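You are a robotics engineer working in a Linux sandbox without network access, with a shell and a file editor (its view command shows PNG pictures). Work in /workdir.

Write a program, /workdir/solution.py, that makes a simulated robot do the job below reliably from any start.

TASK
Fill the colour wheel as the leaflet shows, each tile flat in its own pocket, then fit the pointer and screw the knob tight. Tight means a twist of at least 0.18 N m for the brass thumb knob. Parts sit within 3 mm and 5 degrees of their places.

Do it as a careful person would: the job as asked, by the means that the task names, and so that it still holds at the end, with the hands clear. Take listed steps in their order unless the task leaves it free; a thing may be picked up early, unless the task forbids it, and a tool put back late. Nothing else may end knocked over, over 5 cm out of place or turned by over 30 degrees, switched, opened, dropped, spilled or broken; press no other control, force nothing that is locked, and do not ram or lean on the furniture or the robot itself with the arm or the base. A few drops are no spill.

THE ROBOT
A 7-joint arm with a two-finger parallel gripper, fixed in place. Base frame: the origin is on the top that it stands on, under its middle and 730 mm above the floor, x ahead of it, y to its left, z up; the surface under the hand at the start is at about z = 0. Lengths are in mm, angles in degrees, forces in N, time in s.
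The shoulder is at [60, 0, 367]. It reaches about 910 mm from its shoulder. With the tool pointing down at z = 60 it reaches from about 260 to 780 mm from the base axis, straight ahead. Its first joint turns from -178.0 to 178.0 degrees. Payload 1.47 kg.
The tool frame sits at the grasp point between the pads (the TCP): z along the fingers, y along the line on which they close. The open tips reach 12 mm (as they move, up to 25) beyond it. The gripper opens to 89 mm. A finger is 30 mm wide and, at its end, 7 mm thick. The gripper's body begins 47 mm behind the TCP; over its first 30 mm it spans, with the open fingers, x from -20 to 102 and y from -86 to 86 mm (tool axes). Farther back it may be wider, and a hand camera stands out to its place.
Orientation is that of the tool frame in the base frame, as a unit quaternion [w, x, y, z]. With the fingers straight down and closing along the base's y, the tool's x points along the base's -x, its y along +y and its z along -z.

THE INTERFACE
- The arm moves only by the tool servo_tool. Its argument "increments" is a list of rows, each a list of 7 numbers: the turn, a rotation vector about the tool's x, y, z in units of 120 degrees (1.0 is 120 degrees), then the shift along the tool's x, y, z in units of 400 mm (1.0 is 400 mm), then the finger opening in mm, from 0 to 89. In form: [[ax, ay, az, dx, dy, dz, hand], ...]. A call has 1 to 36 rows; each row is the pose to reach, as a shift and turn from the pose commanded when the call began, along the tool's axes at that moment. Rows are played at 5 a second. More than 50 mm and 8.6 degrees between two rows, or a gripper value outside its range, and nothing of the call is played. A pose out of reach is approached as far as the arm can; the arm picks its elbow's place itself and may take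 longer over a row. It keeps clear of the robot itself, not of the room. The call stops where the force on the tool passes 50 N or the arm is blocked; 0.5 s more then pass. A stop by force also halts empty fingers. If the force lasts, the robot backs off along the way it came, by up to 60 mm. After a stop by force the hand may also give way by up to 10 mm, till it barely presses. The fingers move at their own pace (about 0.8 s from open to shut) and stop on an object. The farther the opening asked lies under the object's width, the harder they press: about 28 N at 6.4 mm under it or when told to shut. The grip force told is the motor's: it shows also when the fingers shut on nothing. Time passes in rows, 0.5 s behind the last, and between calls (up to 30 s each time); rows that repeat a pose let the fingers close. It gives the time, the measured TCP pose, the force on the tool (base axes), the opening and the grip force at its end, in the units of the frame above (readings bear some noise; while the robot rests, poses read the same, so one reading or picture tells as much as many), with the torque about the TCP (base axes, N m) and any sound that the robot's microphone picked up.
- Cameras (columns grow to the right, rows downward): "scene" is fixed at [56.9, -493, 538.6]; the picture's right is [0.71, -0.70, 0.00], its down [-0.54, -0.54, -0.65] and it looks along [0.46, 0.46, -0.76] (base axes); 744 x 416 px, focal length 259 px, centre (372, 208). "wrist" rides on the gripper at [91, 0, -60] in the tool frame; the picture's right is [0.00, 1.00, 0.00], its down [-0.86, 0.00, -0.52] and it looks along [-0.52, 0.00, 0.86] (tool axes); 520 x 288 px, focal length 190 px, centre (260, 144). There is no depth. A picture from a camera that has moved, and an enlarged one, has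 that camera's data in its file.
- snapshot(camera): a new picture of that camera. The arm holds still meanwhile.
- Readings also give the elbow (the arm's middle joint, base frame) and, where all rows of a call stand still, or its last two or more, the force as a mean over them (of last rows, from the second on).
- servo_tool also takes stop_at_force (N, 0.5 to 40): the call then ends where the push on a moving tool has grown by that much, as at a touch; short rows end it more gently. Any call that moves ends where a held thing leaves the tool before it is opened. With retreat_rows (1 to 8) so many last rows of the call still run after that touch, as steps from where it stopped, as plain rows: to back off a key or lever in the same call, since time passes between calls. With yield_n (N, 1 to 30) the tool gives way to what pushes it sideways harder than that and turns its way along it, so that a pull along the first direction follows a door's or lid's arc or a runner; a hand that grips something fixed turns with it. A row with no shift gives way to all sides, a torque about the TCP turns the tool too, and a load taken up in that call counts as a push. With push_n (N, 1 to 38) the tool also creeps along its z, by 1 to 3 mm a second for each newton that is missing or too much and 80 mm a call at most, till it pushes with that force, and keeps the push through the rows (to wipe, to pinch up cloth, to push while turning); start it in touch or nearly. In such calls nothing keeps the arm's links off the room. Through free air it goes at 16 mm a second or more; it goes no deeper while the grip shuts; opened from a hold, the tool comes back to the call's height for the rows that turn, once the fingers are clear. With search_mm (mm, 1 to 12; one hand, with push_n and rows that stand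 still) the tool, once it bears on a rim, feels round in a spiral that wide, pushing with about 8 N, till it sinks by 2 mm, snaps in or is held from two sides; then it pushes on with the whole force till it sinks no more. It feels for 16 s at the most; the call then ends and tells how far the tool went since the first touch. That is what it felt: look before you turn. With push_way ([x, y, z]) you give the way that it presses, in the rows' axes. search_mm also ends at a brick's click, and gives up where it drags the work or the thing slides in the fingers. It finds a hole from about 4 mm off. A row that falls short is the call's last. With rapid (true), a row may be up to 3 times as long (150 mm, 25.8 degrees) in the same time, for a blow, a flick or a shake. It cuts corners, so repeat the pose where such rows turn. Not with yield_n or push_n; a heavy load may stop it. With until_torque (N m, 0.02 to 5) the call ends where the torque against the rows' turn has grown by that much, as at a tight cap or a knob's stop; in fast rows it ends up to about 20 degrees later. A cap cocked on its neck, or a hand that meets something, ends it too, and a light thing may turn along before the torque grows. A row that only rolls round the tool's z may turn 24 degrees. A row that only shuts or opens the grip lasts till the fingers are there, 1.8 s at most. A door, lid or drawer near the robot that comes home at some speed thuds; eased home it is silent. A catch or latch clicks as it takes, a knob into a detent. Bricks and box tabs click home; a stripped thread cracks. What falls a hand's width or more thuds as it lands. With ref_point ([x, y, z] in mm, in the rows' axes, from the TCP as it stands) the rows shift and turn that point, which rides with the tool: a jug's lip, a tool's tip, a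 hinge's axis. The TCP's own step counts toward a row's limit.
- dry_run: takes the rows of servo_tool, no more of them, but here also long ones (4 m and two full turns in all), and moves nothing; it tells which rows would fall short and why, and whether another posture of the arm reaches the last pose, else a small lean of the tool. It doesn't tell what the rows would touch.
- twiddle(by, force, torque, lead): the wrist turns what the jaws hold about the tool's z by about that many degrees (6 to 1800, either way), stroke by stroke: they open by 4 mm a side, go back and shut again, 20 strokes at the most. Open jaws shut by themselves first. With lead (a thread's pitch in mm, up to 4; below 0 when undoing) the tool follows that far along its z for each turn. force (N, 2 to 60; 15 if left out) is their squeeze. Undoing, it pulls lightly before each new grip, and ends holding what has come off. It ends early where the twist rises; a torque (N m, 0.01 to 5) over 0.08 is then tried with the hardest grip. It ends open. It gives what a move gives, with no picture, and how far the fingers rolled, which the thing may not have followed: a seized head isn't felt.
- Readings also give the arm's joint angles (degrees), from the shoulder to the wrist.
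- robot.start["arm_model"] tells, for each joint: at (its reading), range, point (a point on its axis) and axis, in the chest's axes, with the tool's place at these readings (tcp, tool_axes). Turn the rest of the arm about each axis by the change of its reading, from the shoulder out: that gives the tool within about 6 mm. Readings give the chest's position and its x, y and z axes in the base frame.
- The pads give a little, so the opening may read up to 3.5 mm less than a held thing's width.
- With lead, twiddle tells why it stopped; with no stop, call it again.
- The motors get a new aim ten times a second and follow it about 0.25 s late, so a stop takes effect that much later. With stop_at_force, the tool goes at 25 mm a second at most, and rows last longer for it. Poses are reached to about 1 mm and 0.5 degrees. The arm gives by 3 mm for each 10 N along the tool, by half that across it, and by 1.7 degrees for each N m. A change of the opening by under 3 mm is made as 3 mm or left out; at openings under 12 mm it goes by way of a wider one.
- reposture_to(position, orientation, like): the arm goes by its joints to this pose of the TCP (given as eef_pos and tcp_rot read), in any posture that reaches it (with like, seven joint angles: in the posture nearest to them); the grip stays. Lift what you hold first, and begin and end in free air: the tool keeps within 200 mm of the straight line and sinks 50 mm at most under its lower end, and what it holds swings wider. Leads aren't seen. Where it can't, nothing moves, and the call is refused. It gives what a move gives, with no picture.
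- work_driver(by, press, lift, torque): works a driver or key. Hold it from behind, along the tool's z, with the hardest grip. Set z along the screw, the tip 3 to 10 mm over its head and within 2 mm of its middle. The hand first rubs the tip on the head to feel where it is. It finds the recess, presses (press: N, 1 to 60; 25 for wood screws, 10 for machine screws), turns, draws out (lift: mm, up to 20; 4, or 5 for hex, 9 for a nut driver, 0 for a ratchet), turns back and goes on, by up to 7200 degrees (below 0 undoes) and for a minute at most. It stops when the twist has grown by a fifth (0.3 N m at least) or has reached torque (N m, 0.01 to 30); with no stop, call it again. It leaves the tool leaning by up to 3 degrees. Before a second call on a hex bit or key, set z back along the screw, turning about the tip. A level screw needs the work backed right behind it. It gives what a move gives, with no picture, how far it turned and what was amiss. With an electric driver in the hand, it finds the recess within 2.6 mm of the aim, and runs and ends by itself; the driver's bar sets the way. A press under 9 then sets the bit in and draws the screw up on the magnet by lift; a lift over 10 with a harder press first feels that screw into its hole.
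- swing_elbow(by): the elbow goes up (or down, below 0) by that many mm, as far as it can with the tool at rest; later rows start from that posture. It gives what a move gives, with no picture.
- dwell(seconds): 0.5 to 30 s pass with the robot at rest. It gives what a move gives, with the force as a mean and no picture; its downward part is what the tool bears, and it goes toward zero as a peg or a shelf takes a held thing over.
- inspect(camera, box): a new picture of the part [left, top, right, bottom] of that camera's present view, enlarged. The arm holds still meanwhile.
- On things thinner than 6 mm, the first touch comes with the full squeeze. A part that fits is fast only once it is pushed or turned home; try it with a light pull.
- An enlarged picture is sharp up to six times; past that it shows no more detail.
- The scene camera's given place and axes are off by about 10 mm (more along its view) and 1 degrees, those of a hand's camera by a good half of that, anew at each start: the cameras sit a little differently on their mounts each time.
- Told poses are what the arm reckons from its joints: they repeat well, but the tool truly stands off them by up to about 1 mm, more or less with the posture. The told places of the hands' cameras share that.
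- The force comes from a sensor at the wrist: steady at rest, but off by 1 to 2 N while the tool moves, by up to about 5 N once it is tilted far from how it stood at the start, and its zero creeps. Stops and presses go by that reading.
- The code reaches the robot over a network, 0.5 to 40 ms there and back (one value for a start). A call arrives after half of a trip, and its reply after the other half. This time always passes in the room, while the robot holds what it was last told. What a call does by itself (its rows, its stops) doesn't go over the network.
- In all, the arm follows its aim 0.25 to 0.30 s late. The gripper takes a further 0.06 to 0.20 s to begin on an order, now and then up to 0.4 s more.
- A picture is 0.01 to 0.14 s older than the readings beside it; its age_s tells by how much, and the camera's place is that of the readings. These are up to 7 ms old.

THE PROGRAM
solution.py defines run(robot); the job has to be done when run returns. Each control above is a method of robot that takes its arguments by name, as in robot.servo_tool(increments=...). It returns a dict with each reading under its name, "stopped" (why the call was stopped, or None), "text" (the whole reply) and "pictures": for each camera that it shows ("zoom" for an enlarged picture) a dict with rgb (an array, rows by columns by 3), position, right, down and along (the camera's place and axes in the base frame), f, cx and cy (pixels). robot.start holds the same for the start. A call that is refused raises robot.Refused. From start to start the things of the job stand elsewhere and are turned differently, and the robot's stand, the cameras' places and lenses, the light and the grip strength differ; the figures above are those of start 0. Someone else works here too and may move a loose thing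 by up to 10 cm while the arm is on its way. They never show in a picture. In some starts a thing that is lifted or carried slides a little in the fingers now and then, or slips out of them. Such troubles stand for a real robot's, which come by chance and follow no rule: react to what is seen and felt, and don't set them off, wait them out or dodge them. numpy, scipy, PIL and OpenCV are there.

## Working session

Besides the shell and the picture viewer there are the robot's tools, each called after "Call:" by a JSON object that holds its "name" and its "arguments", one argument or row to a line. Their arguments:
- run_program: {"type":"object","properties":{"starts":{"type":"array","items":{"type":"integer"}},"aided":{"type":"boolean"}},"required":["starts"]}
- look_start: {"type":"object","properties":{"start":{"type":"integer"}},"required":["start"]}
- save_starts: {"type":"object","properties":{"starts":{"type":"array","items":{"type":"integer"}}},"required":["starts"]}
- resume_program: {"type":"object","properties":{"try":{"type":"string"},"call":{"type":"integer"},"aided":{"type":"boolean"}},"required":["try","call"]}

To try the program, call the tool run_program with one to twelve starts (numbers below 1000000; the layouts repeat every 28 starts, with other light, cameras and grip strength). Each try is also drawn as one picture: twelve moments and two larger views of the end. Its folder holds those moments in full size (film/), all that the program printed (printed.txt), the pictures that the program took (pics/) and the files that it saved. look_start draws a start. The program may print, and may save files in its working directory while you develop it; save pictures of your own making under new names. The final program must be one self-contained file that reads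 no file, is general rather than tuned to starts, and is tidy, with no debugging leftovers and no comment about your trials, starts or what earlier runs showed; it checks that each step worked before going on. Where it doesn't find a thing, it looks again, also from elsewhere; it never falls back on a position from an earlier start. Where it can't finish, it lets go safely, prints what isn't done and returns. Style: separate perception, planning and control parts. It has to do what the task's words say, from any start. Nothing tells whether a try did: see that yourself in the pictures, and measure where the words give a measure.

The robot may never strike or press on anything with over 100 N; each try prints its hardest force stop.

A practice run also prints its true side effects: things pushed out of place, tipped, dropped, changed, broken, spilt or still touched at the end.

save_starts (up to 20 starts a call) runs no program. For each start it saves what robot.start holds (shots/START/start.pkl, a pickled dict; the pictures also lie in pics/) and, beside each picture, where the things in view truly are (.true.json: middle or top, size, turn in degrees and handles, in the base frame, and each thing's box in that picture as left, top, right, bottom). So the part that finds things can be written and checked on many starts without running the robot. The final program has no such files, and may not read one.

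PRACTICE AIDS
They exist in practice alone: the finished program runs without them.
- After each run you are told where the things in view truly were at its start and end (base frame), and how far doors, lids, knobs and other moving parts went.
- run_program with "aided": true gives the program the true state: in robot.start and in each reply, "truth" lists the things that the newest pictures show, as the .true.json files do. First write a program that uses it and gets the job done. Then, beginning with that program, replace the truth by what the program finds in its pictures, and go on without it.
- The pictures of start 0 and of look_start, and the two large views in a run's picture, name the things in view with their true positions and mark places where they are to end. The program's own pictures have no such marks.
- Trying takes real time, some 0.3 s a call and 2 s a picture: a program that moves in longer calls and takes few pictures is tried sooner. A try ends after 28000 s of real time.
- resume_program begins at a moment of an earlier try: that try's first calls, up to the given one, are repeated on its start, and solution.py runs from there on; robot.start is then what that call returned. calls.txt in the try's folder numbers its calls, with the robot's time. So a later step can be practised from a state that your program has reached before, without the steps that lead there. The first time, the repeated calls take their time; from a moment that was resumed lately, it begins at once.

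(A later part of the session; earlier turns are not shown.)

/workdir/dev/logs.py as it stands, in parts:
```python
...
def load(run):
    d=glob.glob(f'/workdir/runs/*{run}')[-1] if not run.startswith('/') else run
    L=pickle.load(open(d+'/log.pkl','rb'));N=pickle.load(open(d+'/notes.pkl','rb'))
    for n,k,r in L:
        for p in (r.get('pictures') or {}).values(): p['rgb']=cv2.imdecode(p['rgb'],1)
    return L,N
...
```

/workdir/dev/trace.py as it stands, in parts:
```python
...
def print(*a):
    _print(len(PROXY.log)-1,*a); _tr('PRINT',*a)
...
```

```bash
cd /workdir; cat dev/src/30_* dev/src/32_*
```

```text
# ======================================================================================
# Perception: pictures and edges
# ======================================================================================

def camera_pose(picture):
    axes = np.array([picture["right"], picture["down"], picture["along"]], float).T
    return pose(Rotation.from_matrix(axes).as_matrix(), picture["position"])


def fill_hull(mask, pixels, value):
    corners = np.round(np.clip(pixels, -4000, 4000) * 16).astype(np.int32)
    cv2.fillConvexPoly(mask, cv2.convexHull(corners), value, shift=4)


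class View:
    """A picture, the pose of its camera and the mask of what the fingers leave free."""

    def __init__(self, picture, camera, tool=None, opening=None):
        self.rgb = picture["rgb"].astype(np.float32)
        self.camera, self.tool = camera, tool
        self.focal = picture["f"]
        self.centre = np.array([picture["cx"], picture["cy"]]) - 0.5
        self.free = np.zeros(self.rgb.shape[:2], np.uint8)
        self.free[2:-2, 2:-2] = 1
        if tool is not None:
            for corners in finger_boxes(opening):
                fill_hull(self.free, self.project(apply(tool, corners)), 0)

    @property
    def eye(self):
        return self.camera[:3, 3]

    def project(self, points):
        local = (points - self.eye) @ self.camera[:3, :3]
        return self.centre + self.focal * local[..., :2] / np.maximum(local[..., 2:], 1.0)

    def pixel_size(self, points):
        """The width of a pixel in mm at the distance of each point."""
        return np.maximum((points - self.eye) @ self.camera[:3, 2], 1.0) / self.focal

    def disc(self, diameter, least=3):
        """A round kernel about this many mm wide on the table in the middle of the picture."""
        middle = self.back_project(np.array(self.free.shape[::-1]) / 2, MAT_TOP)
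        size = int(np.clip(diameter / self.pixel_size(middle), least, 61)) | 1
        return cv2.getStructuringElement(cv2.MORPH_ELLIPSE, (size, size))

    def back_project(self, pixels, height):
        """Where the rays through these pixels meet a level plane."""
        slopes = (np.asarray(pixels) - self.centre) / self.focal
        rays = np.concatenate([slopes, np.ones_like(slopes[..., :1])], -1) @ self.camera[:3, :3].T
        return self.eye + rays * (height - self.eye[2]) / np.minimum(rays[..., 2:], -1e-3)

    def read(self, image, pixels):
        """The values of an image of this view at an array of pixels, rows by columns by 2."""
        pixels = np.clip(pixels, -9, 9999).astype(np.float32)
        return cv2.remap(image, pixels, None, cv2.INTER_LINEAR)

    def shows(self, pixels):
        return self.read(self.free, pixels) > 0

    def cover(self, pieces, placed):
        """The mask of the pixels that convex pieces cover at this pose."""
        mask = np.zeros_like(self.free)
        for corners in pieces:
            fill_hull(mask, self.project(apply(placed, corners)), 1)
        return mask

    def without(self, pieces, placed):
        """This view with whatever lies behind the pieces left out."""
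        rest = copy.copy(self)
        rest.free = self.free & ~cv2.dilate(self.cover(pieces, placed), self.disc(4))
        return rest


def level_grid(centre, half_width, step, height):
    """A square grid of points at one height; rows follow x and columns follow y."""
    offsets = np.arange(-half_width, half_width + step / 2, step)
    xs, ys = np.meshgrid(centre[0] + offsets, centre[1] + offsets, indexing="ij")
    return np.dstack([xs, ys, np.full_like(xs, height)])


def opponents(rgb):
    """Two colour values, red-green and yellow-blue, that are zero on all greys."""
    return rgb @ np.array([[0.707, -0.707, 0.0], [0.408, 0.408, -0.816]], np.float32).T


def chroma(rgb):
    """The opponent values in a scale that shade hardly changes."""
    return opponents(rgb) / (rgb.max(axis=-1, keepdims=True) + 8)


def brightness(view):
    """The logarithm of the weakest colour channel: high on white things only."""
    return np.log(view.rgb.min(axis=2) + 30)


@dataclass
class Edges:
    """Model points, each with the place in a view where its edge was seen."""
    view: View
    points: np.ndarray
    pixels: np.ndarray
    normals: np.ndarray
    sought: int

    def errors(self, placed):
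        """By how many mm the model, placed at this pose, misses the edges."""
        points = apply(placed, self.points)
        misses = np.sum((self.view.project(points) - self.pixels) * self.normals, axis=1)
        return misses * self.view.pixel_size(points)

    def centred(self, image):
        """These edges, each moved to the middle of its step in an image that blurs evenly."""
        if not len(self.pixels):
            return self
        offsets = np.arange(-3.0, 3.1, 0.5)
        lines = self.pixels[:, None] + self.normals[:, None] * offsets[:, None]
        profiles = self.view.read(cv2.GaussianBlur(image, (0, 0), 0.5), lines)
        profiles -= profiles[:, :1]
        step = profiles[:, -1:]
        inside = np.sum(profiles * step, axis=2) / (np.sum(step ** 2, axis=2) + 1e-3)
        moves = offsets[-1] + 0.25 - 0.5 * np.clip(inside, 0, 1).sum(axis=1)
        return replace(self, pixels=self.pixels + self.normals * np.clip(moves, -2, 2)[:, None])

    def agreement(self, placed, tolerance):
        """The share of the edges sought that lie where the model has them."""
        limits = np.maximum(tolerance, 0.9 * self.view.pixel_size(apply(placed, self.points)))
        return np.sum(np.abs(self.errors(placed)) < limits) / max(self.sought, 20)


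def find_edges(view, image, samples, placed, reach, least_step):
    """Looks within reach across each model edge for a step up of the image towards its left."""
    points, directions = samples
    world = apply(placed, points)
    pixels = view.project(world)
    along = unit(view.project(apply(placed, points + 0.1 * directions)) - pixels)
    normals = np.c_[along[:, 1], -along[:, 0]]
    reaches = np.clip(reach / view.pixel_size(world), 1.5, 40)
    offsets = np.arange(-np.ceil(reaches.max()) - 1.5, np.ceil(reaches.max()) + 1.6, 0.5)
    lines = pixels[:, None] + normals[:, None] * offsets[:, None]
    profiles = sum(view.read(image, lines + side * along[:, None]) for side in (-1.2, 0, 1.2)) / 3
    free = view.shows(lines)
    steps = np.where(free[:, 4:] & free[:, :-4], profiles[:, 4:] - profiles[:, :-4], np.inf)
    before, step, after = steps[:, :-2], steps[:, 1:-1], steps[:, 2:]
    nearness = 1 - 0.6 * (offsets[3:-3] / reaches[:, None]) ** 2
    peaks = np.isfinite(step) & (step >= before) & (step > after) & (step > least_step)
    scores = np.where(peaks & (nearness > 0.39), step, 0) * nearness
    visible = free[:, len(offsets) // 2]
    rows = np.flatnonzero((scores.max(axis=1) > 0) & visible)
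    best = rows, scores[rows].argmax(axis=1)
    fine = 0.25 * (before[best] - after[best]) / (before[best] - 2 * step[best] + after[best])
    seen = pixels[rows] + normals[rows] * (offsets[3:-3][best[1]] + fine)[:, None]
    return Edges(view, points[rows], seen, normals[rows], int(visible.sum()))


def fit_edges(search, place, spread, reaches):
    """Fits parameters so that a model meets its edges, searching ever closer round it.

    place(values) gives the model's pose for each view; search(poses, reach) gives the Edges
    of each view. Returns the values and, for each view, the share of edges that agree.
    """
    values = np.zeros(len(spread))
    for reach in reaches:
        found = search(place(values), reach)

        def residuals(trial):
            return np.concatenate([edges.errors(at) for edges, at in zip(found, place(trial))])

        values = solve(residuals, values, spread, tolerance=reach / 5)
    return values, [edges.agreement(at, reaches[-1] / 2) for edges, at in zip(found, place(values))]


def level_nudge(values):
    return shift(values[0], values[1]) @ turn(z=values[2])


# ======================================================================================
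# Perception: the wheel, the hand camera's mount, the mat and the leaflet
# ======================================================================================

def wheel_edges(eye, filled):
    """Samples on the edges of the white wall tops that can be seen from eye, in the wheel's frame."""
    samples = [sample_outline(ring(WHEEL_RADIUS, WALL_TOP, 120), 4.0)]
    for name in TILE_COLOURS:
        corners = apply(pocket_turn(name), pocket_outline(name)[::-1] + (0, 0, WALL_TOP))
        points, directions = sample_outline(corners, 4.0)
        clear = norm(points[:, None] - corners, axis=2).min(axis=1) > 1.5
        if name in filled:
            clear &= np.sum(np.cross(UP, directions) * unit(eye - points), axis=1) > -0.1
        samples.append((points[clear], directions[clear]))
    return tuple(np.vstack(part) for part in zip(*samples))


def wall_search(views, filled):
    images = [brightness(view) for view in views]

    def search(poses, reach):
        return [find_edges(view, image, wheel_edges(apply(inv(at), view.eye), filled), at, reach, 0.04)
                for view, image, at in zip(views, images, poses)]

    return search


def refine_wheel(view, guess, filled, reaches, spread=(20, 20, 0.01, 0.01, 0.01, 10)):
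    """The pose of the wheel near a guess, and the share of its edges that agree."""
    values, (share,) = fit_edges(wall_search([view], filled), lambda step: [guess @ nudge(step)],
                                 spread, reaches)
    return guess @ nudge(values), share


def find_wheel(view, filled=()):
    """Seeks the wheel anywhere in a view by its white rim and its yellow, red and blue pockets."""
    step = 3.0
    grid = level_grid(view.back_project(view.centre, MAT_TOP), 750, step, MAT_TOP + WALL_TOP)
    pixels = view.project(grid)
    shown = cv2.erode(view.shows(pixels).astype(np.uint8), np.ones((5, 5)))
    level = cv2.GaussianBlur(view.read(brightness(view), pixels), (0, 0), 1.0)
    offsets = level_grid((0, 0), 150, step, 0)[..., :2]
    rim = np.exp(-((norm(offsets, axis=2) - WHEEL_RADIUS) / 6) ** 2)[..., None] * -unit(offsets)
    votes = sum(cv2.filter2D(np.tanh(slope / 0.03) * shown, -1, rim[..., axis])
                for axis, slope in enumerate(np.gradient(level)))
    peaks = np.flatnonzero(votes == cv2.dilate(votes, np.ones((15, 15))))
    spins = np.arange(0, 360, 2)
    wanted = unit(chroma(np.array([[230, 200, 40], [200, 45, 45], [40, 100, 210]], np.float32)))
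    best, best_merit = None, 1.0
    for peak in peaks[np.argsort(-votes.flat[peaks])[:4]]:
        x, y, _ = grid.reshape(-1, 3)[peak]
        circles = [ring(DOT_CIRCLE + offset, MAT_TOP + WALL_TOP - 3, len(spins)) + (x, y, 0)
                   for offset in (-8, 0, 8)]
        colours = chroma(view.read(view.rgb, view.project(np.array(circles)))).mean(axis=0)
        likeness = np.clip(3 * colours @ wanted.T - 2 * norm(colours, axis=1)[:, None], 0, 0.4)
        score = sum(np.roll(likeness[:, dot], dot * len(spins) // 3) for dot in range(3))
        score = sum(np.roll(score, offset) * (5 - abs(offset)) for offset in range(-4, 5)) / 25
        if score.max() > 0.4:
            guess = shift(x, y, MAT_TOP) @ turn(z=spins[score.argmax()])
            wheel, share = refine_wheel(view, guess, filled, (14, 10, 7, 5, 3), (20, 20, 8, 1, 1, 10))
            if share + score.max() > best_merit:
                best, best_merit = wheel, share + score.max()
    return best


def calibrate_mount(views, guesses):
    """Finds how the hand camera truly sits, from views of the wheel taken in different poses.

    Returns the correction to the camera's pose, the wheel's pose and the views' agreement.
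    """
    wheel = laid_flat(guesses[-1], MAT_TOP)
    marks = ring(WHEEL_RADIUS, WALL_TOP, 6)

    def place(values):
        seen_from = inv(nudge(values[:6]))
        return [view.camera @ seen_from @ inv(view.camera) @ wheel @ level_nudge(values[6:])
                for view in views]

    def disagreement(values):
        return np.concatenate([view.project(apply(at, marks)) - view.project(apply(guess, marks))
                               for view, at, guess in zip(views, place(values), guesses)]).ravel()

    spread = (8, 8, 8, 1, 1, 1, 30, 30, 5)
    rough = solve(disagreement, np.zeros(9), spread, tolerance=2.0, rounds=15)
    values, shares = fit_edges(wall_search(views, ()), lambda step: place(rough + step),
                               spread, (8, 5, 3, 2, 1.5))
    values += rough
    return nudge(values[:6]), wheel @ level_nudge(values[6:]), shares


def woodiness(view):
    """Between 0 on grey things and 1 on the warm colour of the table."""
    colours = chroma(cv2.GaussianBlur(view.rgb, (0, 0), 0.7))
    warm = unit(np.array([0.45, 0.89], np.float32))
    return np.clip((3 * colours @ warm - 2 * norm(colours, axis=2)) / 0.25, 0, 1)


def wood_map(views, images, points):
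    """For each point: above zero where the views show the table there, below where they do not."""
    shown = [view.shows(view.project(points)) for view in views]
    total = sum((view.read(image, view.project(points)) - 0.4) * seen
                for view, image, seen in zip(views, images, shown))
    return total / np.maximum(np.sum(shown, axis=0, dtype=np.float32), 1)


def border_search(views, images, border):
    return lambda poses, reach: [find_edges(view, image, border, at, reach, 0.15)
                                 for view, image, at in zip(views, images, poses)]


def find_mat(views, wheel):
    """The pose of the mat's top, with x along it and y towards its far side."""
    step, half_width = 10.0, 700
    images = [woodiness(view) for view in views]
    wood = wood_map(views, images, level_grid(wheel[:2, 3], half_width, step, MAT_TOP))
    size, middle = np.round(np.array(MAT_SIZE[::-1]) / step).astype(int), half_width / step
    best, best_score = None, -np.inf
    for spin in np.arange(0, 180, 3):
        turned = cv2.warpAffine(wood, cv2.getRotationMatrix2D((middle, middle), -spin, 1), wood.shape)
        inside, around = (cv2.boxFilter(turned, -1, tuple(size + band), normalize=False)
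                          for band in (0, 8))
        score = (around - 2 * inside)[int(middle) - 20:int(middle) + 21, int(middle) - 10:int(middle) + 11]
        if score.max() > best_score:
            row, column = np.unravel_index(score.argmax(), score.shape)
            best_score = score.max()
            best = shift(*wheel[:2, 3], MAT_TOP) @ turn(z=spin) @ shift((row - 20) * step, (column - 10) * step)
    if best[:2, 1] @ best[:2, 3] < 0:
        best = best @ turn(z=180)
    border = sample_outline(box_corners((-0.5, 0.5), (-0.5, 0.5), (0,))[[0, 1, 3, 2]] * (*MAT_SIZE, 0), 8.0)
    values, _ = fit_edges(border_search(views, images, border),
                          lambda trial: [best @ level_nudge(trial)] * len(views), (30, 30, 5), (30, 15, 8))
    return best @ level_nudge(values)


def find_leaflet(views, mat):
    """The pose of the middle of the leaflet's lower edge, or None if it is not seen clearly."""
    images = [woodiness(view) for view in views]
    half, lean = LEAFLET_SIZE[0] / 2, shift(z=LEAFLET_FOOT) @ turn(x=LEAFLET_LEAN)
    corners = np.array([(half, 70, 0), (half, 0, 0), (-half, 0, 0), (-half, 70, 0)], float)
    border = sample_edges(corners[:-1], corners[1:], 5.0)
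    foot = mat @ shift(0, MAT_SIZE[1] / 2 + 25, -MAT_TOP)
    strip = apply(foot @ lean, level_grid((0, 510), 500, 5.0, 0)[:, :8])
    wood = wood_map(views, images, strip).mean(axis=1)
    window = np.r_[np.ones(8), -np.ones(int(LEAFLET_SIZE[0] / 5) + 1), np.ones(8)]
    foot = foot @ shift(5.0 * np.convolve(wood, window, "same").argmax() - 500)
    values, shares = fit_edges(border_search(views, images, border),
                               lambda step: [foot @ level_nudge(step) @ lean] * len(views),
                               (20, 20, 5), (30, 20, 12, 8, 6))
    return foot @ level_nudge(values) @ lean if max(shares) > 0.6 else None
```

```bash
cd /workdir; cat dev/src/34_* dev/src/36_*; cat dev/trace.py dev/logshim.py dev/x_knob2.py dev/build.py dev/ed.py
```

```text
# ======================================================================================
# Perception: the loose parts
# ======================================================================================

COMPASS = ring(1.0, count=32)[:, :2]


class Palette:
    """Tells colours apart in the light at hand, by taking the mat for grey."""

    def __init__(self, views, mat):
        self.mat = mat
        spots = level_grid((0, 0), 420, 12, 0).reshape(-1, 3)
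        spots = apply(mat, spots[np.abs(spots[:, 1]) < MAT_SIZE[1] / 2 - 15])[None]
        seen = np.vstack([view.read(view.rgb, view.project(spots))[view.shows(view.project(spots))]
                          for view in views]) + 1
        darker = seen[seen.min(axis=1) < np.percentile(seen.min(axis=1), 55)]
        self.gains = 1 / np.median(darker / darker.mean(axis=1, keepdims=True), axis=0)

    def colours(self, view, blur=0.8):
        return chroma(cv2.GaussianBlur(view.rgb, (0, 0), blur) * self.gains)

    def wood(self, view, colours):
        """The colour that the table has in this view."""
        usual = np.array([0.11, 0.29], np.float32)
        pixels = np.dstack(np.meshgrid(*(np.arange(0, size, 4) for size in colours.shape[1::-1])))
        beyond = (np.abs(apply(inv(self.mat), view.back_project(pixels, 0))[..., :2])
                  - np.array(MAT_SIZE) / 2).max(axis=2)
        picked = colours[::4, ::4][(beyond > 10) & (beyond < 200)]
        picked = picked[norm(picked - usual, axis=1) < 0.09]
        return np.median(picked, axis=0) if len(picked) > 200 else None


def off_paint(name, colours):
    """How far colours lie off a tile's hue, and how strong they are beside its paint."""
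    paint = chroma(np.array(TILE_COLOURS[name], np.float32))
    return colours @ unit(paint[::-1] * (-1, 1)), colours @ paint / (paint @ paint)


def colour_misfit(name, colour):
    """How unlike a tile's paint a colour is; gloss may make it paler, but keeps its hue."""
    sideways, strength = off_paint(name, colour)
    return float(np.hypot(sideways / 0.02, np.log(max(strength, 0.01)) / 0.25))


def brassiness(colours, wood):
    """Positive where the colour is a deeper or greener yellow than the table's."""
    deeper = (colours - (0.0, 0.17) if wood is None else colours - wood) @ unit(np.array([-0.35, 1.0]))
    return np.minimum(deeper - 0.055, colours[..., 1] - 0.8 * np.abs(colours[..., 0]))


def darkness(view):
    return -np.log(view.rgb.max(axis=2) + 12)


def mask_of(name, view, colours, wood, leeway):
    """Where a view has the look of this part, and the areas in square mm that it may cover."""
    if name == "pointer":
        dark = cv2.morphologyEx(cv2.GaussianBlur(darkness(view), (0, 0), 0.7), cv2.MORPH_TOPHAT,
                                np.ones_like(view.disc(36)))
        return ((dark > 0.3) & (colours @ (0.6, 0.8) < 0.13)).astype(np.uint8), (1200, 7000)
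    if name == "knob":
        mask = cv2.morphologyEx((brassiness(colours, wood) > 0).astype(np.uint8), cv2.MORPH_CLOSE, view.disc(3))
        cv2.drawContours(mask, cv2.findContours(mask, cv2.RETR_EXTERNAL, cv2.CHAIN_APPROX_NONE)[0], -1, 1, -1)
        return cv2.morphologyEx(mask, cv2.MORPH_OPEN, view.disc(5)), (350, 1600)
    sideways, strength = off_paint(name, colours)
    mask = (np.abs(sideways) < leeway * (0.04 if is_tint(name) else 0.06)) & (strength > 0.5) & (strength < 2)
    if wood is not None:
        mask &= norm(colours - wood, axis=2) > 0.04
    mask = cv2.morphologyEx(mask.astype(np.uint8), cv2.MORPH_CLOSE, np.ones((3, 3)))
    return cv2.morphologyEx(mask, cv2.MORPH_OPEN, view.disc(3, least=5)), (1200, 6000)


@dataclass
class Blob:
    """A patch of a view that may be a part."""
    view: View
    outline: np.ndarray
    colour: np.ndarray
    place: np.ndarray

    def extents(self):
        """How far the patch reaches in each direction, and where nothing hides its end."""
        reach = self.outline @ COMPASS.T
        ends = self.outline[reach.argmax(axis=0)]
        return reach.max(axis=0), self.view.shows(ends[:, None] + 2.5 * COMPASS[::4]).all(axis=1)


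def find_blobs(names, view, palette, wheel):
    """Yields the name and the patch for all that looks like one of these parts and shows well.

    What a glossy tile mirrors shifts its hue, so each is also sought with more leeway.
    """
    colours = palette.colours(view)
    wood = palette.wood(view, colours)
    leeways = [(name, 1.0) for name in names] + [(name, 2.0) for name in names if name in TILE_COLOURS]
    for name, leeway in leeways:
        mask, (least, most) = mask_of(name, view, colours, wood, leeway)
        for contour in cv2.findContours(mask & view.free, cv2.RETR_EXTERNAL, cv2.CHAIN_APPROX_NONE)[0]:
            hull = cv2.convexHull(contour)[:, 0].astype(float)
            ground = view.back_project(hull, MAT_TOP + WALL_TOP + 4)
            if norm(ground.mean(axis=0)[:2] - wheel[:2, 3]) > RIM_INSIDE:
                ground = view.back_project(hull, MAT_TOP + 6)
            if least < cv2.contourArea(ground[:, :2].astype(np.float32)) < most:
                inside = cv2.drawContours(np.zeros_like(mask), [contour], 0, 1, -1) & mask
                blob = Blob(view, hull, np.median(colours[inside > 0], axis=0),
                            (ground.min(axis=0) + ground.max(axis=0)) / 2)
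                if blob.extents()[1].mean() > 0.6:
                    yield name, blob


def lying_turns(tilts, spins):
    """Orientations with each of the tilts in all directions, and each of the spins."""
    axes = [axis for tilt in tilts for axis in ring(tilt, count=12 if tilt % 180 else 1)]
    return np.array([turn(*axis) @ turn(z=spin) for axis in axes for spin in spins])


TILE_TURNS = lying_turns((0, 20), range(0, 360, 10))
POINTER_TURNS = lying_turns((0,), range(0, 180, 6))
KNOB_TURNS = lying_turns((0, 20, 40, 60, 90, 180), (0,))


def fit_outline(name, blobs, count):
    """Poses at which a part fills the outlines of its patches, each with its misfit in mm."""
    turns, tilt_spread = {"pointer": (POINTER_TURNS, 3), "knob": (KNOB_TURNS, 90)}.get(name, (TILE_TURNS, 15))
    corners = np.vstack(convex_pieces(name))
    middle = (corners.min(axis=0) + corners.max(axis=0)) / 2
    anchor = np.mean([blob.place for blob in blobs], axis=0)
    extents = [blob.extents() for blob in blobs]

    def misses(points):
        return [((blob.view.project(points) @ COMPASS[clear].T).max(axis=-2) - reach[clear])
                * blob.view.pixel_size(blob.place) for blob, (reach, clear) in zip(blobs, extents)]

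    def cost(errors, axis):
        return np.log1p(errors ** 2).mean(axis=-1) + 0.03 * (angle_between(axis, UP) / tilt_spread) ** 2

    def refine(orientation):
        def placed(values):
            return shift(*anchor) @ nudge(values) @ orientation @ shift(*-middle)

        def residuals(values):
            return np.concatenate(misses(apply(placed(values), corners)))

        values = solve(residuals, np.zeros(6), (30, 30, 6 * len(blobs) ** 2, tilt_spread, tilt_spread, 20), 1.5)
        return placed(values), float(np.sqrt(np.expm1(cost(residuals(values), placed(values)[:3, 2]))))

    rough = misses((corners - middle) @ turns[:, :3, :3].transpose(0, 2, 1) + anchor)
    centred = [errors - errors @ COMPASS[clear] @ np.linalg.pinv(COMPASS[clear])
               for errors, (_, clear) in zip(rough, extents)]
    likeliest = np.argsort(cost(np.hstack(centred), turns[:, :3, 2]))[:count]
    return sorted((refine(turns[index]) for index in likeliest), key=lambda result: result[1])


@dataclass
class Sighting:
    """A part as one view shows it; the lower the doubt, the better shape and colour match."""
    name: str
    blob: Blob
    pose: np.ndarray
    doubt: float


def blade_contrast(view, placed):
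    """How much darker the pointer's middle line is than what lies on either side; a shadow's is not."""
    lines = view.project(apply(placed, [[(x, y, 3) for x in range(-60, 61, 10)] for y in (0, -24, 24)]))
    levels = [np.median(row[shown]) for row, shown in zip(view.read(darkness(view), lines), view.shows(lines))
              if shown.any()]
    return levels[0] - max(levels[1:]) if len(levels) == 3 else 0.0


def sight_parts(names, view, palette, wheel, accepts):
    """The sightings of these parts in a view, among the patches that the given function accepts."""
    sightings = []
    for name, blob in find_blobs(names, view, palette, wheel):
        colour_doubt = colour_misfit(name, blob.colour) if name in TILE_COLOURS else 0.0
        if colour_doubt < 4.5 and accepts(name, blob):
            placed, misfit = fit_outline(name, [blob], 3)[0]
            allowed = (1.5 if name == "pointer" else 0.6) + 0.25 * view.pixel_size(blob.place)
            hidden = 1 - blob.extents()[1].mean()
            doubt = 0.6 * colour_doubt + misfit / allowed + 3 * hidden
            if (misfit < 2.5 * allowed and -15 < placed[2, 3] < 70
                    and (name != "pointer" or blade_contrast(view, placed) > 0.28)):
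                sightings.append(Sighting(name, blob, placed, doubt))
    return sightings


def best_blob_near(name, view, palette, wheel, place):
    """Of the patches about this place, the one that has most nearly the part's shape, or None."""
    near = [blob for _, blob in find_blobs([name], view, palette, wheel) if norm(blob.place - place) < 40]
    return min(near, key=lambda blob: fit_outline(name, [blob], 3)[0][1], default=None)


def assign_parts(names, sightings):
    """Shares the sighted things out among the parts, one each; gives each part's best sighting."""
    things = []
    for sighting in sorted(sightings, key=lambda sighting: sighting.doubt):
        if sighting.name in names:
            same = [thing for thing in things if norm(thing[0].blob.place - sighting.blob.place) < 24]
            if same:
                same[0].append(sighting)
            else:
                things.append([sighting])
    unseen = 5.0
    doubts = [[min((s.doubt for s in thing if s.name == name), default=unseen) for thing in things]
              for name in names]
    doubts = np.minimum(np.reshape(doubts, (len(names), len(things))), unseen)
    return {names[row]: next(s for s in things[column] if s.name == names[row])
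            for row, column in zip(*linear_sum_assignment(doubts)) if doubts[row, column] < unseen}


def silhouette(pieces, view, placed):
    """Samples on the outline that convex pieces show in a view, in their own frame."""
    samples = []
    for corners in pieces:
        pixels = view.project(apply(placed, corners)).astype(np.float32)
        hull = cv2.convexHull(pixels, clockwise=True, returnPoints=False)[:, 0]
        points, directions = sample_outline(corners[hull], 1.5)
        others = view.cover([other for other in pieces if other is not corners], placed)
        hidden = view.read(cv2.dilate(others, np.ones((5, 5))), view.project(apply(placed, points))[None])[0]
        samples.append((points[hidden == 0], directions[hidden == 0]))
    return tuple(np.vstack(part) for part in zip(*samples))


def likeness(name, view, palette, placed):
    """An image that is higher on this part than on what lies around it."""
    if name == "pointer":
        return 0.6 * darkness(view)
    colours = palette.colours(view, blur=0.5)
    if name == "knob":
        return 4 * brassiness(colours, palette.wood(view, colours))
    inside = colours[view.cover(convex_pieces(name), placed) & view.free > 0]
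    if len(inside) < 50:
        raise Setback(f"the {name} is out of sight")
    paint = np.median(inside, axis=0)
    if colour_misfit(name, paint) > 5:
        paint = chroma(np.array(TILE_COLOURS[name], np.float32))
    return -np.minimum(norm(colours - paint, axis=2) / min(norm(paint), 0.35), 1.1) ** 2


def fit_part(name, views, palette, place, spread, reaches, pieces=None):
    """Fits the parameters of place, which gives a part's pose, to its outline in close views."""
    start = place(np.zeros(len(spread)))
    images = [likeness(name, view, palette, start) for view in views]
    paints = [view.rgb if name == "pointer" else opponents(view.rgb * palette.gains) for view in views]
    pieces = pieces or convex_pieces(name)

    def search(poses, reach):
        return [find_edges(view, image, silhouette(pieces, view, at), at, reach, 0.08).centred(paint)
                for view, image, paint, at in zip(views, images, paints, poses)]

    values, shares = fit_edges(search, lambda step: [place(step)] * len(views), spread, reaches)
    return place(values), np.mean(shares)


def refine_lying(name, views, palette, guess, spread=(5, 5, 5, 10, 10, 10)):
    """The pose of a part near a guess, and the share of its outline that agrees."""
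    middle = shift(z=handle_of(name).height / 2)
    return fit_part(name, views, palette, lambda step: guess @ middle @ nudge(step) @ inv(middle),
                    spread, (5, 3, 2, 1.2))


def measure_part(name, blobs, palette):
    """The pose that best explains a part's patches in views from several sides, and its agreement."""
    guesses = []
    for guess, _ in fit_outline(name, blobs, len(KNOB_TURNS) if name == "knob" else 8):
        axes = slice(2 if name == "knob" else 0, 3)
        if all(np.abs(guess - other)[:3, axes].max() > 0.2 for other in guesses):
            guesses.append(guess)
    fits = [refine_lying(name, [blob.view for blob in blobs], palette, guess) for guess in guesses[:6]]
    return max(fits, key=lambda fit: fit[1] - tilt_of(fit[0]) / 1000)


def refine_seated(name, view, palette, seat):
    """The pose of a part near its seat; of a tile, only what stands above the walls is matched."""
    pieces = convex_pieces(name)
    if name in TILE_COLOURS:
        pieces[0][:, 2] = np.maximum(pieces[0][:, 2], WALL_TOP - POCKET_FLOOR - 0.5)
    return fit_part(name, [view], palette, lambda step: seat @ nudge(step),
                    (2, 2, 0.5, 1, 1, 4), (4, 2, 1.2), pieces)


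def refine_held(name, view, palette, held, looseness=1.0):
    """The pose in the tool frame of a part that may have slid or swung between the pads."""
    pinch = shift(*apply(held, (0, 0, handle_of(name).height)))

    def place(step):
        return view.tool @ pinch @ shift(*step[:3]) @ turn(y=step[3]) @ inv(pinch) @ held @ turn(z=step[4])

    spread = (1.0 * looseness, 0.3, 0.15 * looseness ** 2, 0.5 * looseness ** 2, 3 * looseness)
    placed, share = fit_part(name, [view], palette, place, spread, (3 * looseness, 2 * looseness, 2, 1.2))
    return inv(view.tool) @ placed, share


_T=[]
def _tr(*a):
    t=[r.get('time_s') for n,k,r in PROXY.log if 'time_s' in r][-1]
    _T.append(f'{len(PROXY.log)-1} t{t:.0f} '+' '.join(np.array2string(x,precision=2,suppress_small=True) if isinstance(x,np.ndarray) else f'{x:.2f}' if isinstance(x,float) else str(x) for x in a))
    open('trace.txt','a').write(_T[-1]+'\n')
_print=print
def print(*a):
    _print(len(PROXY.log)-1,*a); _tr('PRINT',*a)
def _wrap(name,show,cls=None):
    f=getattr(cls,name) if cls else globals()[name]
    def g(*a,**k):
        r=f(*a,**k)
        try: show(r,*a,**k)
        except Exception as e: _tr('trace error',name,repr(e))
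        return r
    if cls: setattr(cls,name,g)
    else: globals()[name]=g
def _note(kind,**k): NOTES.append(dict(kind=kind,call=len(PROXY.log)-1,**k))
_wrap('calibrate_mount',lambda r,*a:(_tr('mount',difference(np.eye(4),r[0]),np.array(r[2])),_note('mount',mount_error=r[0],wheel=r[1])))
_wrap('measure_part',lambda r,n,b,p:(_tr('measure',n,len(b),r[0][:3,3],'yaw',float(bearing(r[0][:,0])),'tilt',float(tilt_of(r[0])),float(r[1])),_note('measure',name=n,pose=r[0],share=r[1])))
_wrap('refine_lying',lambda r,n,v,p,g,*a:a and (_tr(' pre',difference(g,r[0]),float(r[1])),_note('pre',name=n,pose=r[0],guess=g,share=r[1])))
_wrap('refine_held',lambda r,n,v,p,g,looseness=1:(_tr(' held',looseness,difference(g,r[0]),float(r[1])),_note('held',name=n,pose=v.tool@r[0],held=r[0],guess=g,share=r[1])))
_wrap('refine_seated',lambda r,n,v,p,g:(_tr(' seated',n,difference(g,r[0]),float(r[1])),_note('seated',name=n,pose=r[0],guess=g,share=r[1])))
_wrap('refine_wheel',lambda r,v,g,f,re,*a:re[0]!=14 and (_tr(' wheel',difference(g,r[0]),float(r[1])),_note('wheel',pose=r[0],guess=g,share=r[1],fitted=list(f))))
_wrap('choose_grip',lambda r,s,n,p,*a:_tr(' grip',n,'pitch',float(180-tilt_of(r[0])),s.arm.to_polar((p@r[0])[None])[0].round(),'STAGE' if r[1] is None else s.arm.to_polar((r[1]@r[0])[None])[0].round()),Planner)
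_wrap('let_go',lambda r,s:_tr(' let go'),Job)
_wrap('touch_down',lambda r,s:_tr(' touch',s.load.name,difference(r@s.load.seat,s.hand.tool@s.load.held),s.hand.opening),Job)
_wrap('survey',lambda r,s:(_tr('survey',{n:round(float(x.doubt),1) for n,x in s.site.loose().items()}),_note('site',mat=s.site.mat,leaflet=s.site.leaflet,gains=s.site.palette.gains)),Job)
def _ck(job,name):
    import pickle,io
    class P(pickle.Pickler):
        def persistent_id(s,o):
            if o is PROXY: return 'robot'
            if isinstance(o,np.ndarray) and o.ndim==3 and o.size>100000 and o.dtype==np.float32: return 'rgb'
            if isinstance(o,type) and o.__name__ in globals() and globals()[o.__name__] is o and o.__module__==Job.__module__: return 'cls '+o.__name__
        def reducer_override(s,o):
            if not isinstance(o,type) and type(o).__module__==Job.__module__ and hasattr(o,'__dict__') and not callable(o): return (object.__new__,(type(o),),o.__dict__)
            return NotImplemented
    import gzip
    with gzip.open(f'ck_{len(PROXY.log)-1}_{name.replace(" ","_")}.pkl','wb',1) as f: P(f).dump(job)
def _unck(path,robot):
    import pickle,gzip
    class U(pickle.Unpickler):
        def persistent_load(s,p): return robot if p=='robot' else None if p=='rgb' else globals()[p[4:]]
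    return U(gzip.open(path,'rb')).load()
def _pre(name,cls,label):
    f=getattr(cls,name)
    def g(s,*a,**k):
        try: _ck(s,label(s,*a))
        except Exception as e: _tr('ck error',repr(e))
        return f(s,*a,**k)
    setattr(cls,name,g)
_pre('fit',Job,lambda s,n:n)
_pre('start_thread',Job,lambda s:'thread')
_pre('tighten',Job,lambda s:'tighten')
_wrap('search',lambda r,s,*a:_tr(' search',float(r)),Hand)
_wrap('weigh',lambda r,s,*a:_tr(' weigh',float(r),s.tool[:3,3]),Hand)
_wrap('twiddle',lambda r,s,*a:_tr(' twiddle',r,s.tool[:3,3],float(180-tilt_of(s.tool)),PROXY.log[-2][2]['stopped'],[l for l in PROXY.log[-2][2]['text'].split('\n') if ':' not in l or 'roll' in l or 'sound' in l]),Hand)
import pickle as _pk, time as _tm, traceback as _tb
class _Abort(BaseException): pass
LIMIT_S,LIMIT_CALLS=globals().get('LIMIT_S',2600),1300
class _Proxy:
    def __init__(s, r):
        s.r=r; s.Refused=r.Refused; s.start=r.start; s.log=[]; s.keep('start',{},r.start); s.t0=_tm.time(); s.s0=r.start['time_s']
    def keep(s,name,kw,rep):
        rep=dict(rep)
        if 'pictures' in rep and rep['pictures']:
            rep['pictures']={k:{**p,'rgb':cv2.imencode('.png',p['rgb'])[1]} for k,p in rep['pictures'].items()}
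        s.log.append((name,kw,rep))
    def __getattr__(s,name):
        def call(**kw):
            if _tm.time()-s.t0>LIMIT_S*2 or len(s.log)>LIMIT_CALLS: raise _Abort()
            try: rep=getattr(s.r,name)(**kw)
            except s.r.Refused as e:
                s.log.append((name,kw,{'refused':str(e)})); print('REFUSED',name,str(e)[:200]); raise
            s.keep(name,kw,rep)
            if rep.get('time_s',0)-s.s0>LIMIT_S: raise _Abort()
            return rep
        return call
_run=run
NOTES=[]
def run(robot):
    global PROXY
    PROXY=p=_Proxy(robot); t=_tm.time()
    try: _run(p)
    except _Abort: print('ABORT by watchdog')
    except Exception: print(_tb.format_exc())
    finally:
        _pk.dump(p.log,open('log.pkl','wb')); _pk.dump(NOTES,open('notes.pkl','wb'))
        print('calls',len(p.log),'real',round(_tm.time()-t),'cpu',round(_tm.process_time()))
LIMIT_S=900
def _yaws(self,tag):
    hand,site=self.hand,self.site
    v=hand.look(apply(site.wheel,(0,0,60)),230)
    w=self.track_wheel(v,(8,4,2,1.2))
    if w is None: return _tr(tag,'no wheel')
    s=w@seat_of('knob')
    at,sh=fit_part('knob',[v],site.palette,lambda st:s@shift(z=2+st[0]),(8,),(6,4,2,1.2))
    p,ps=refine_seated('pointer',v.without(convex_pieces('knob'),at),site.palette,w@seat_of('pointer'))
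    _tr(tag,'wheel',w[:2,3],float(bearing(w[:,0])),'knob',difference(s,at)[2],float(sh))
_tw=Hand.twiddle
def _tw2(self,*a):
    _yaws(JOB,'before');return _tw(self,*a)
Hand.twiddle=_tw2
def run(robot):
    global JOB
    JOB=job=Job(robot);hand=job.hand
    job.persist(job.survey)
    k=int(abs(job.site.wheel[0,3]+job.site.wheel[1,3])*10)%3
    for name in (('green','blue tint'),('blue green','yellow tint'),('red violet','orange tint'))[k]+('pointer','knob'):
        job.persist(job.fit,name)
    job.persist(job.tighten)
    job.reach_for_knob();_yaws(job,'end')
    hand.set_opening(0.);hand.weigh();t0=hand.torque[2];j=hand.joints[6];z=bearing(hand.tool[:,0])
    for k in range(8):
        st=hand.roll(-2,speed=5,push_n=12);_tr('undo',st,bearing(hand.tool[:,0])-z,hand.force,hand.torque[2]-t0)
    _yaws(job,'undone')
    for k in range(14):
        st=hand.roll(2.5,speed=5,push_n=12);_tr('redo',st,bearing(hand.tool[:,0])-z,hand.force,hand.torque[2]-t0,PROXY.log[-1][2].get('sound'))
        if abs(hand.torque[2]-t0)>0.4: break
    _yaws(job,'redone')
    hand.set_opening(40.);hand.settle();job.let_go()
import glob,sys
# build.py [extra files...]  -> solution.py ; dev/sol.py always holds the plain program
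src=''.join(open(f).read() for f in sorted(glob.glob('/workdir/dev/src/*.py'))).rstrip()+'\n'
open('/workdir/dev/sol.py','w').write(src)
if len(sys.argv)>1:
    extra=[] if sys.argv[1]=='final' else sys.argv[1:]
    open('/workdir/solution.py','w').write(src+''.join('\n\n'+open('/workdir/dev/'+f).read() for f in extra))
print(src.count('\n'),'lines')
def sub(f,a,b,n=1):
    import glob
    f=f if '/' in f else glob.glob(f'/workdir/dev/src/{f}*.py')[0]
    s=open(f).read(); assert s.count(a)>=1,(f,a); open(f,'w').write(s.replace(a,b,n))
```

```bash
cd /workdir; cat dev/logs.py; cat runs/019_start3/trace.txt | tail -60; cat > dev/t40.py <<'E'
import sys,pickle,numpy as np
log=pickle.load(open(sys.argv[1]+'/log.pkl','rb'))
a,b=int(sys.argv[2]),int(sys.argv[3])
for i,(n,k,r) in enumerate(log):
    if a<=i<=b and n not in('inspect','snapshot'):
        print(i,n,len(k.get('increments',[])),{x:y for x,y in k.items() if x not in('increments','position','orientation','like')},r.get('time_s'),r.get('eef_pos'),r.get('joint angles'),r.get('opening'),r.get('stopped'),r.get('refused','')[:80])
E
python dev/t40.py runs/019_start3 40 130
```

```text
import pickle,glob,sys,json,re
sys.path.insert(0,'/workdir/dev')
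from sol import *
np.set_printoptions(precision=2,suppress=True,linewidth=170)
def load(run):
    d=glob.glob(f'/workdir/runs/*{run}')[-1] if not run.startswith('/') else run
    L=pickle.load(open(d+'/log.pkl','rb'));N=pickle.load(open(d+'/notes.pkl','rb'))
    for n,k,r in L:
        for p in (r.get('pictures') or {}).values(): p['rgb']=cv2.imdecode(p['rgb'],1)
    return L,N
def tool_of(r): return pose(Rotation.from_quat(np.roll(r['tcp_rot'],-1)).as_matrix(),r['eef_pos'])
def views_of(L,err):
    st=L[0][2];tm=inv(tool_of(st))@camera_pose(st['pictures']['wrist']);out={};op=89
    for i,(n,k,r) in enumerate(L):
        op=r.get('opening',op)
        if 'eef_pos' in r: T=tool_of(r)
        if i and r.get('pictures'):
            p=list(r['pictures'].values())[0];c=camera_pose(p)
            out[i]=View(p,c) if k.get('camera')=='scene' else View(p,T@tm@err,T,op)
    return out
def bgr(v,sc=1):
    im=v.rgb[...,::-1].astype('u1').copy()
    return im if sc==1 else cv2.resize(im,None,fx=sc,fy=sc,interpolation=cv2.INTER_CUBIC)
def mont(ims,cols,f='/workdir/dev/a.png'):
    h,w=ims[0].shape[:2];ims=[cv2.resize(i if i.ndim==3 else cv2.cvtColor(i,cv2.COLOR_GRAY2BGR),(w,h),interpolation=cv2.INTER_AREA) for i in ims]
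    while len(ims)%cols: ims.append(np.zeros_like(ims[0]))
    cv2.imwrite(f,np.vstack([np.hstack(ims[i:i+cols]) for i in range(0,len(ims),cols)]))
def truth(s):
    T={}
    for c in ('scene','wrist'):
        for t in json.load(open(f'/workdir/shots/{s%28}/pics/000_{c}.true.json'))['things']: T[t['name'].removesuffix(' tile')]=t
    return T
def dots(im,v,P,col=(0,255,0),sc=1,r=0.8):
    for u in (v.project(P)+.5)*sc-.5:
        if abs(u).max()<1e4: cv2.circle(im,(int(u[0]*16),int(u[1]*16)),int(r*16),col,-1,cv2.LINE_AA,4)
    return im
def full(run):
    L,N=load(run);err=[n for n in N if n['kind']=='mount'][-1]['mount_error'];V=views_of(L,err);s=[n for n in N if n['kind']=='site'][-1]
    pal=Palette.__new__(Palette);pal.mat=s['mat'];pal.gains=s['gains'];return L,N,V,pal
def recal(run):
    L,N,V,pal=full(run);V=views_of(L,np.eye(4));views=[V[i] for i in sorted(V) if V[i].tool is not None][:5]
    e,w,s=calibrate_mount(views,[find_wheel(v) for v in views]);return L,N,views_of(L,e),pal
def crop(v,marks,centre,half,size=390,sc=5):
    im=bgr(v,sc);im=(255*(im/255.)**0.7).astype('u1')
    for P,col in marks: dots(im,v,P,col,sc,r=1.6*half/24/v.pixel_size(centre)/6+0.4)
    u=(v.project(centre)+.5)*sc;h=int(half/v.pixel_size(centre)*sc)
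    return cv2.resize(cv2.getRectSubPix(im,(2*h,2*h),tuple(u)),(size,size),interpolation=cv2.INTER_AREA)
def sil(name,v,at): return apply(at,silhouette(convex_pieces(name),v,at)[0])
14 t20 mount [-2.16  1.25 -7.54 -0.17 -0.75 -0.41] [0.96 0.99 0.95 0.96 0.93]
22 t38 survey {'blue': 0.7, 'red': 1.0, 'yellow': 1.7, 'green': 1.9, 'violet': 1.4, 'orange': 1.3, 'red violet': 1.6, 'red orange': 1.3, 'yellow orange': 1.5, 'yellow green': 1.7, 'blue green': 2.0, 'blue violet': 1.5, 'blue tint': 0.8, 'red tint': 0.8, 'yellow tint': 0.8, 'green tint': 1.4, 'violet tint': 1.3, 'orange tint': 0.9, 'pointer': 0.5, 'knob': 0.9}
63 t118 measure blue green 2 [ 431.85 -198.4     6.25] yaw 99.51 tilt 23.96 0.86
63 t118  grip blue green pitch 0.00 [-30. 429.  39.  29.  21.  12.] [ 54. 430.  70. -64.  -0.   0.]
65 t129  pre [ 0.12  0.62  0.16  0.29  0.21 -0.05] 0.99
68 t138 PRINT setback: a move ended early: fell short
69 t139 PRINT setback: a move ended early: fell short
70 t140 PRINT setback: a move ended early: fell short
71 t141 PRINT setback: a move ended early: fell short
72 t142 PRINT setback: a move ended early: fell short
73 t142 PRINT setback: a move ended early: fell short
74 t143 PRINT setback: a move ended early: fell short
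75 t144 PRINT setback: a move ended early: fell short
75 t144 PRINT Traceback (most recent call last):
  File "solution.py", line 2007, in run
    try: _run(p)
         ~~~~^^^
  File "solution.py", line 1967, in run
    job.persist(job.fit,name)
    ~~~~~~~~~~~^^^^^^^^^^^^^^
  File "solution.py", line 1864, in persist
    raise Setback("too many setbacks")
<run_path>.Setback: too many setbacks

75 t144 PRINT calls 76 real 150 cpu 34
40 servo_tool 6 {} 72.0 [417.2, -145.5, 108.8] [-22.6, 10.3, -0.4, 150.1, -37.6, 15.0, 100.8] 59.9 None 
42 servo_tool 12 {} 75.5 [232.3, 2.1, 186.1] [-10.4, -11.6, 13.0, 155.9, 0.9, 71.4, 71.6] 88.8 None 
44 servo_tool 17 {} 80.2 [87.2, 261.8, 223.0] [49.1, -42.3, 46.9, 162.8, 22.0, 53.6, 56.0] 88.8 None 
45 reposture_to 0 {} 81.8 [87.7, 261.6, 222.5] [87.5, -31.2, 4.9, 163.7, -11.7, 50.9, 82.4] 88.8 None 
47 servo_tool 9 {} 85.1 [88.0, 475.1, 222.3] [82.1, 5.3, 7.4, 131.6, -16.8, 36.8, 78.2] 88.8 None 
49 servo_tool 11 {} 88.6 [136.7, 725.1, 222.0] [84.8, 55.5, 3.7, 53.1, -13.6, 64.3, 69.1] 88.8 None 
51 servo_tool 13 {} 92.5 [446.7, 617.5, 221.2] [61.8, 55.2, -2.5, 53.7, -7.8, 63.5, 67.2] 88.8 None 
53 servo_tool 23 {} 98.8 [453.9, -99.0, 220.7] [26.1, -8.3, -37.4, 145.5, -24.3, 36.0, 84.7] 88.8 None 
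54 reposture_to 0 {} 100.3 [454.9, -99.1, 221.8] [-10.3, -7.0, -0.9, 146.2, -16.6, 33.9, 79.1] 88.8 None 
56 servo_tool 7 {} 103.4 [416.0, -144.6, 109.3] [-14.7, 9.9, -7.9, 150.9, -34.4, 13.8, 98.3] 59.9 None 
58 servo_tool 16 {} 107.8 [187.8, -262.1, 222.9] [-37.9, -19.5, -21.4, 152.2, -16.3, 57.2, 110.8] 88.8 None 
60 servo_tool 11 {} 111.3 [438.4, -148.4, 109.5] [-14.5, 15.4, -3.4, 139.3, -22.7, 29.8, 105.4] 59.9 None 
62 servo_tool 12 {} 117.8 [386.2, -139.3, 96.2] [36.9, 51.2, -58.3, 168.2, -26.4, -61.1, 143.6] 59.9 None 
64 servo_tool 23 {} 128.7 [432.2, -229.5, 75.5] [-15.8, 68.8, -46.6, 83.0, -118.6, -77.3, 100.3] 35.9 None 
66 servo_tool 10 {'stop_at_force': 4.0} 131.3 [431.5, -213.2, 39.1] [-14.6, 71.2, -44.5, 84.9, -116.5, -73.3, 98.9] 35.9 None 
67 servo_tool 3 {} 132.9 [431.5, -213.4, 39.2] [-14.6, 71.2, -44.6, 84.9, -116.5, -73.3, 98.9] 13.7 None 
68 servo_tool 21 {} 137.7 [316.9, 315.9, 141.7] [102.8, 90.6, -93.2, 115.7, -90.5, -94.6, 175.1] 13.7 None 
69 servo_tool 8 {} 138.9 [311.1, 306.3, 232.2] [104.4, 78.8, -100.3, 115.2, -104.6, -94.8, 175.2] 13.7 None 
70 servo_tool 5 {} 139.8 [309.3, 303.4, 254.6] [104.9, 75.6, -101.9, 114.9, -107.7, -94.8, 175.4] 13.7 None 
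71 servo_tool 5 {} 140.7 [309.3, 300.9, 264.8] [104.7, 74.7, -102.9, 114.4, -108.8, -95.5, 174.8] 13.7 None 
72 servo_tool 4 {} 141.6 [309.7, 298.9, 275.5] [105.0, 72.5, -103.3, 113.8, -110.9, -94.8, 175.3] 13.7 None 
73 servo_tool 4 {} 142.4 [309.9, 297.4, 287.2] [105.1, 71.8, -104.6, 113.1, -112.1, -95.4, 175.1] 13.7 None 
74 servo_tool 4 {} 143.3 [310.7, 296.7, 292.9] [105.3, 69.8, -104.3, 112.5, -113.6, -94.5, 175.3] 13.7 None 
75 servo_tool 4 {} 144.2 [311.4, 296.4, 296.1] [105.0, 69.6, -104.6, 112.1, -113.8, -94.8, 175.3] 13.7 None 
```

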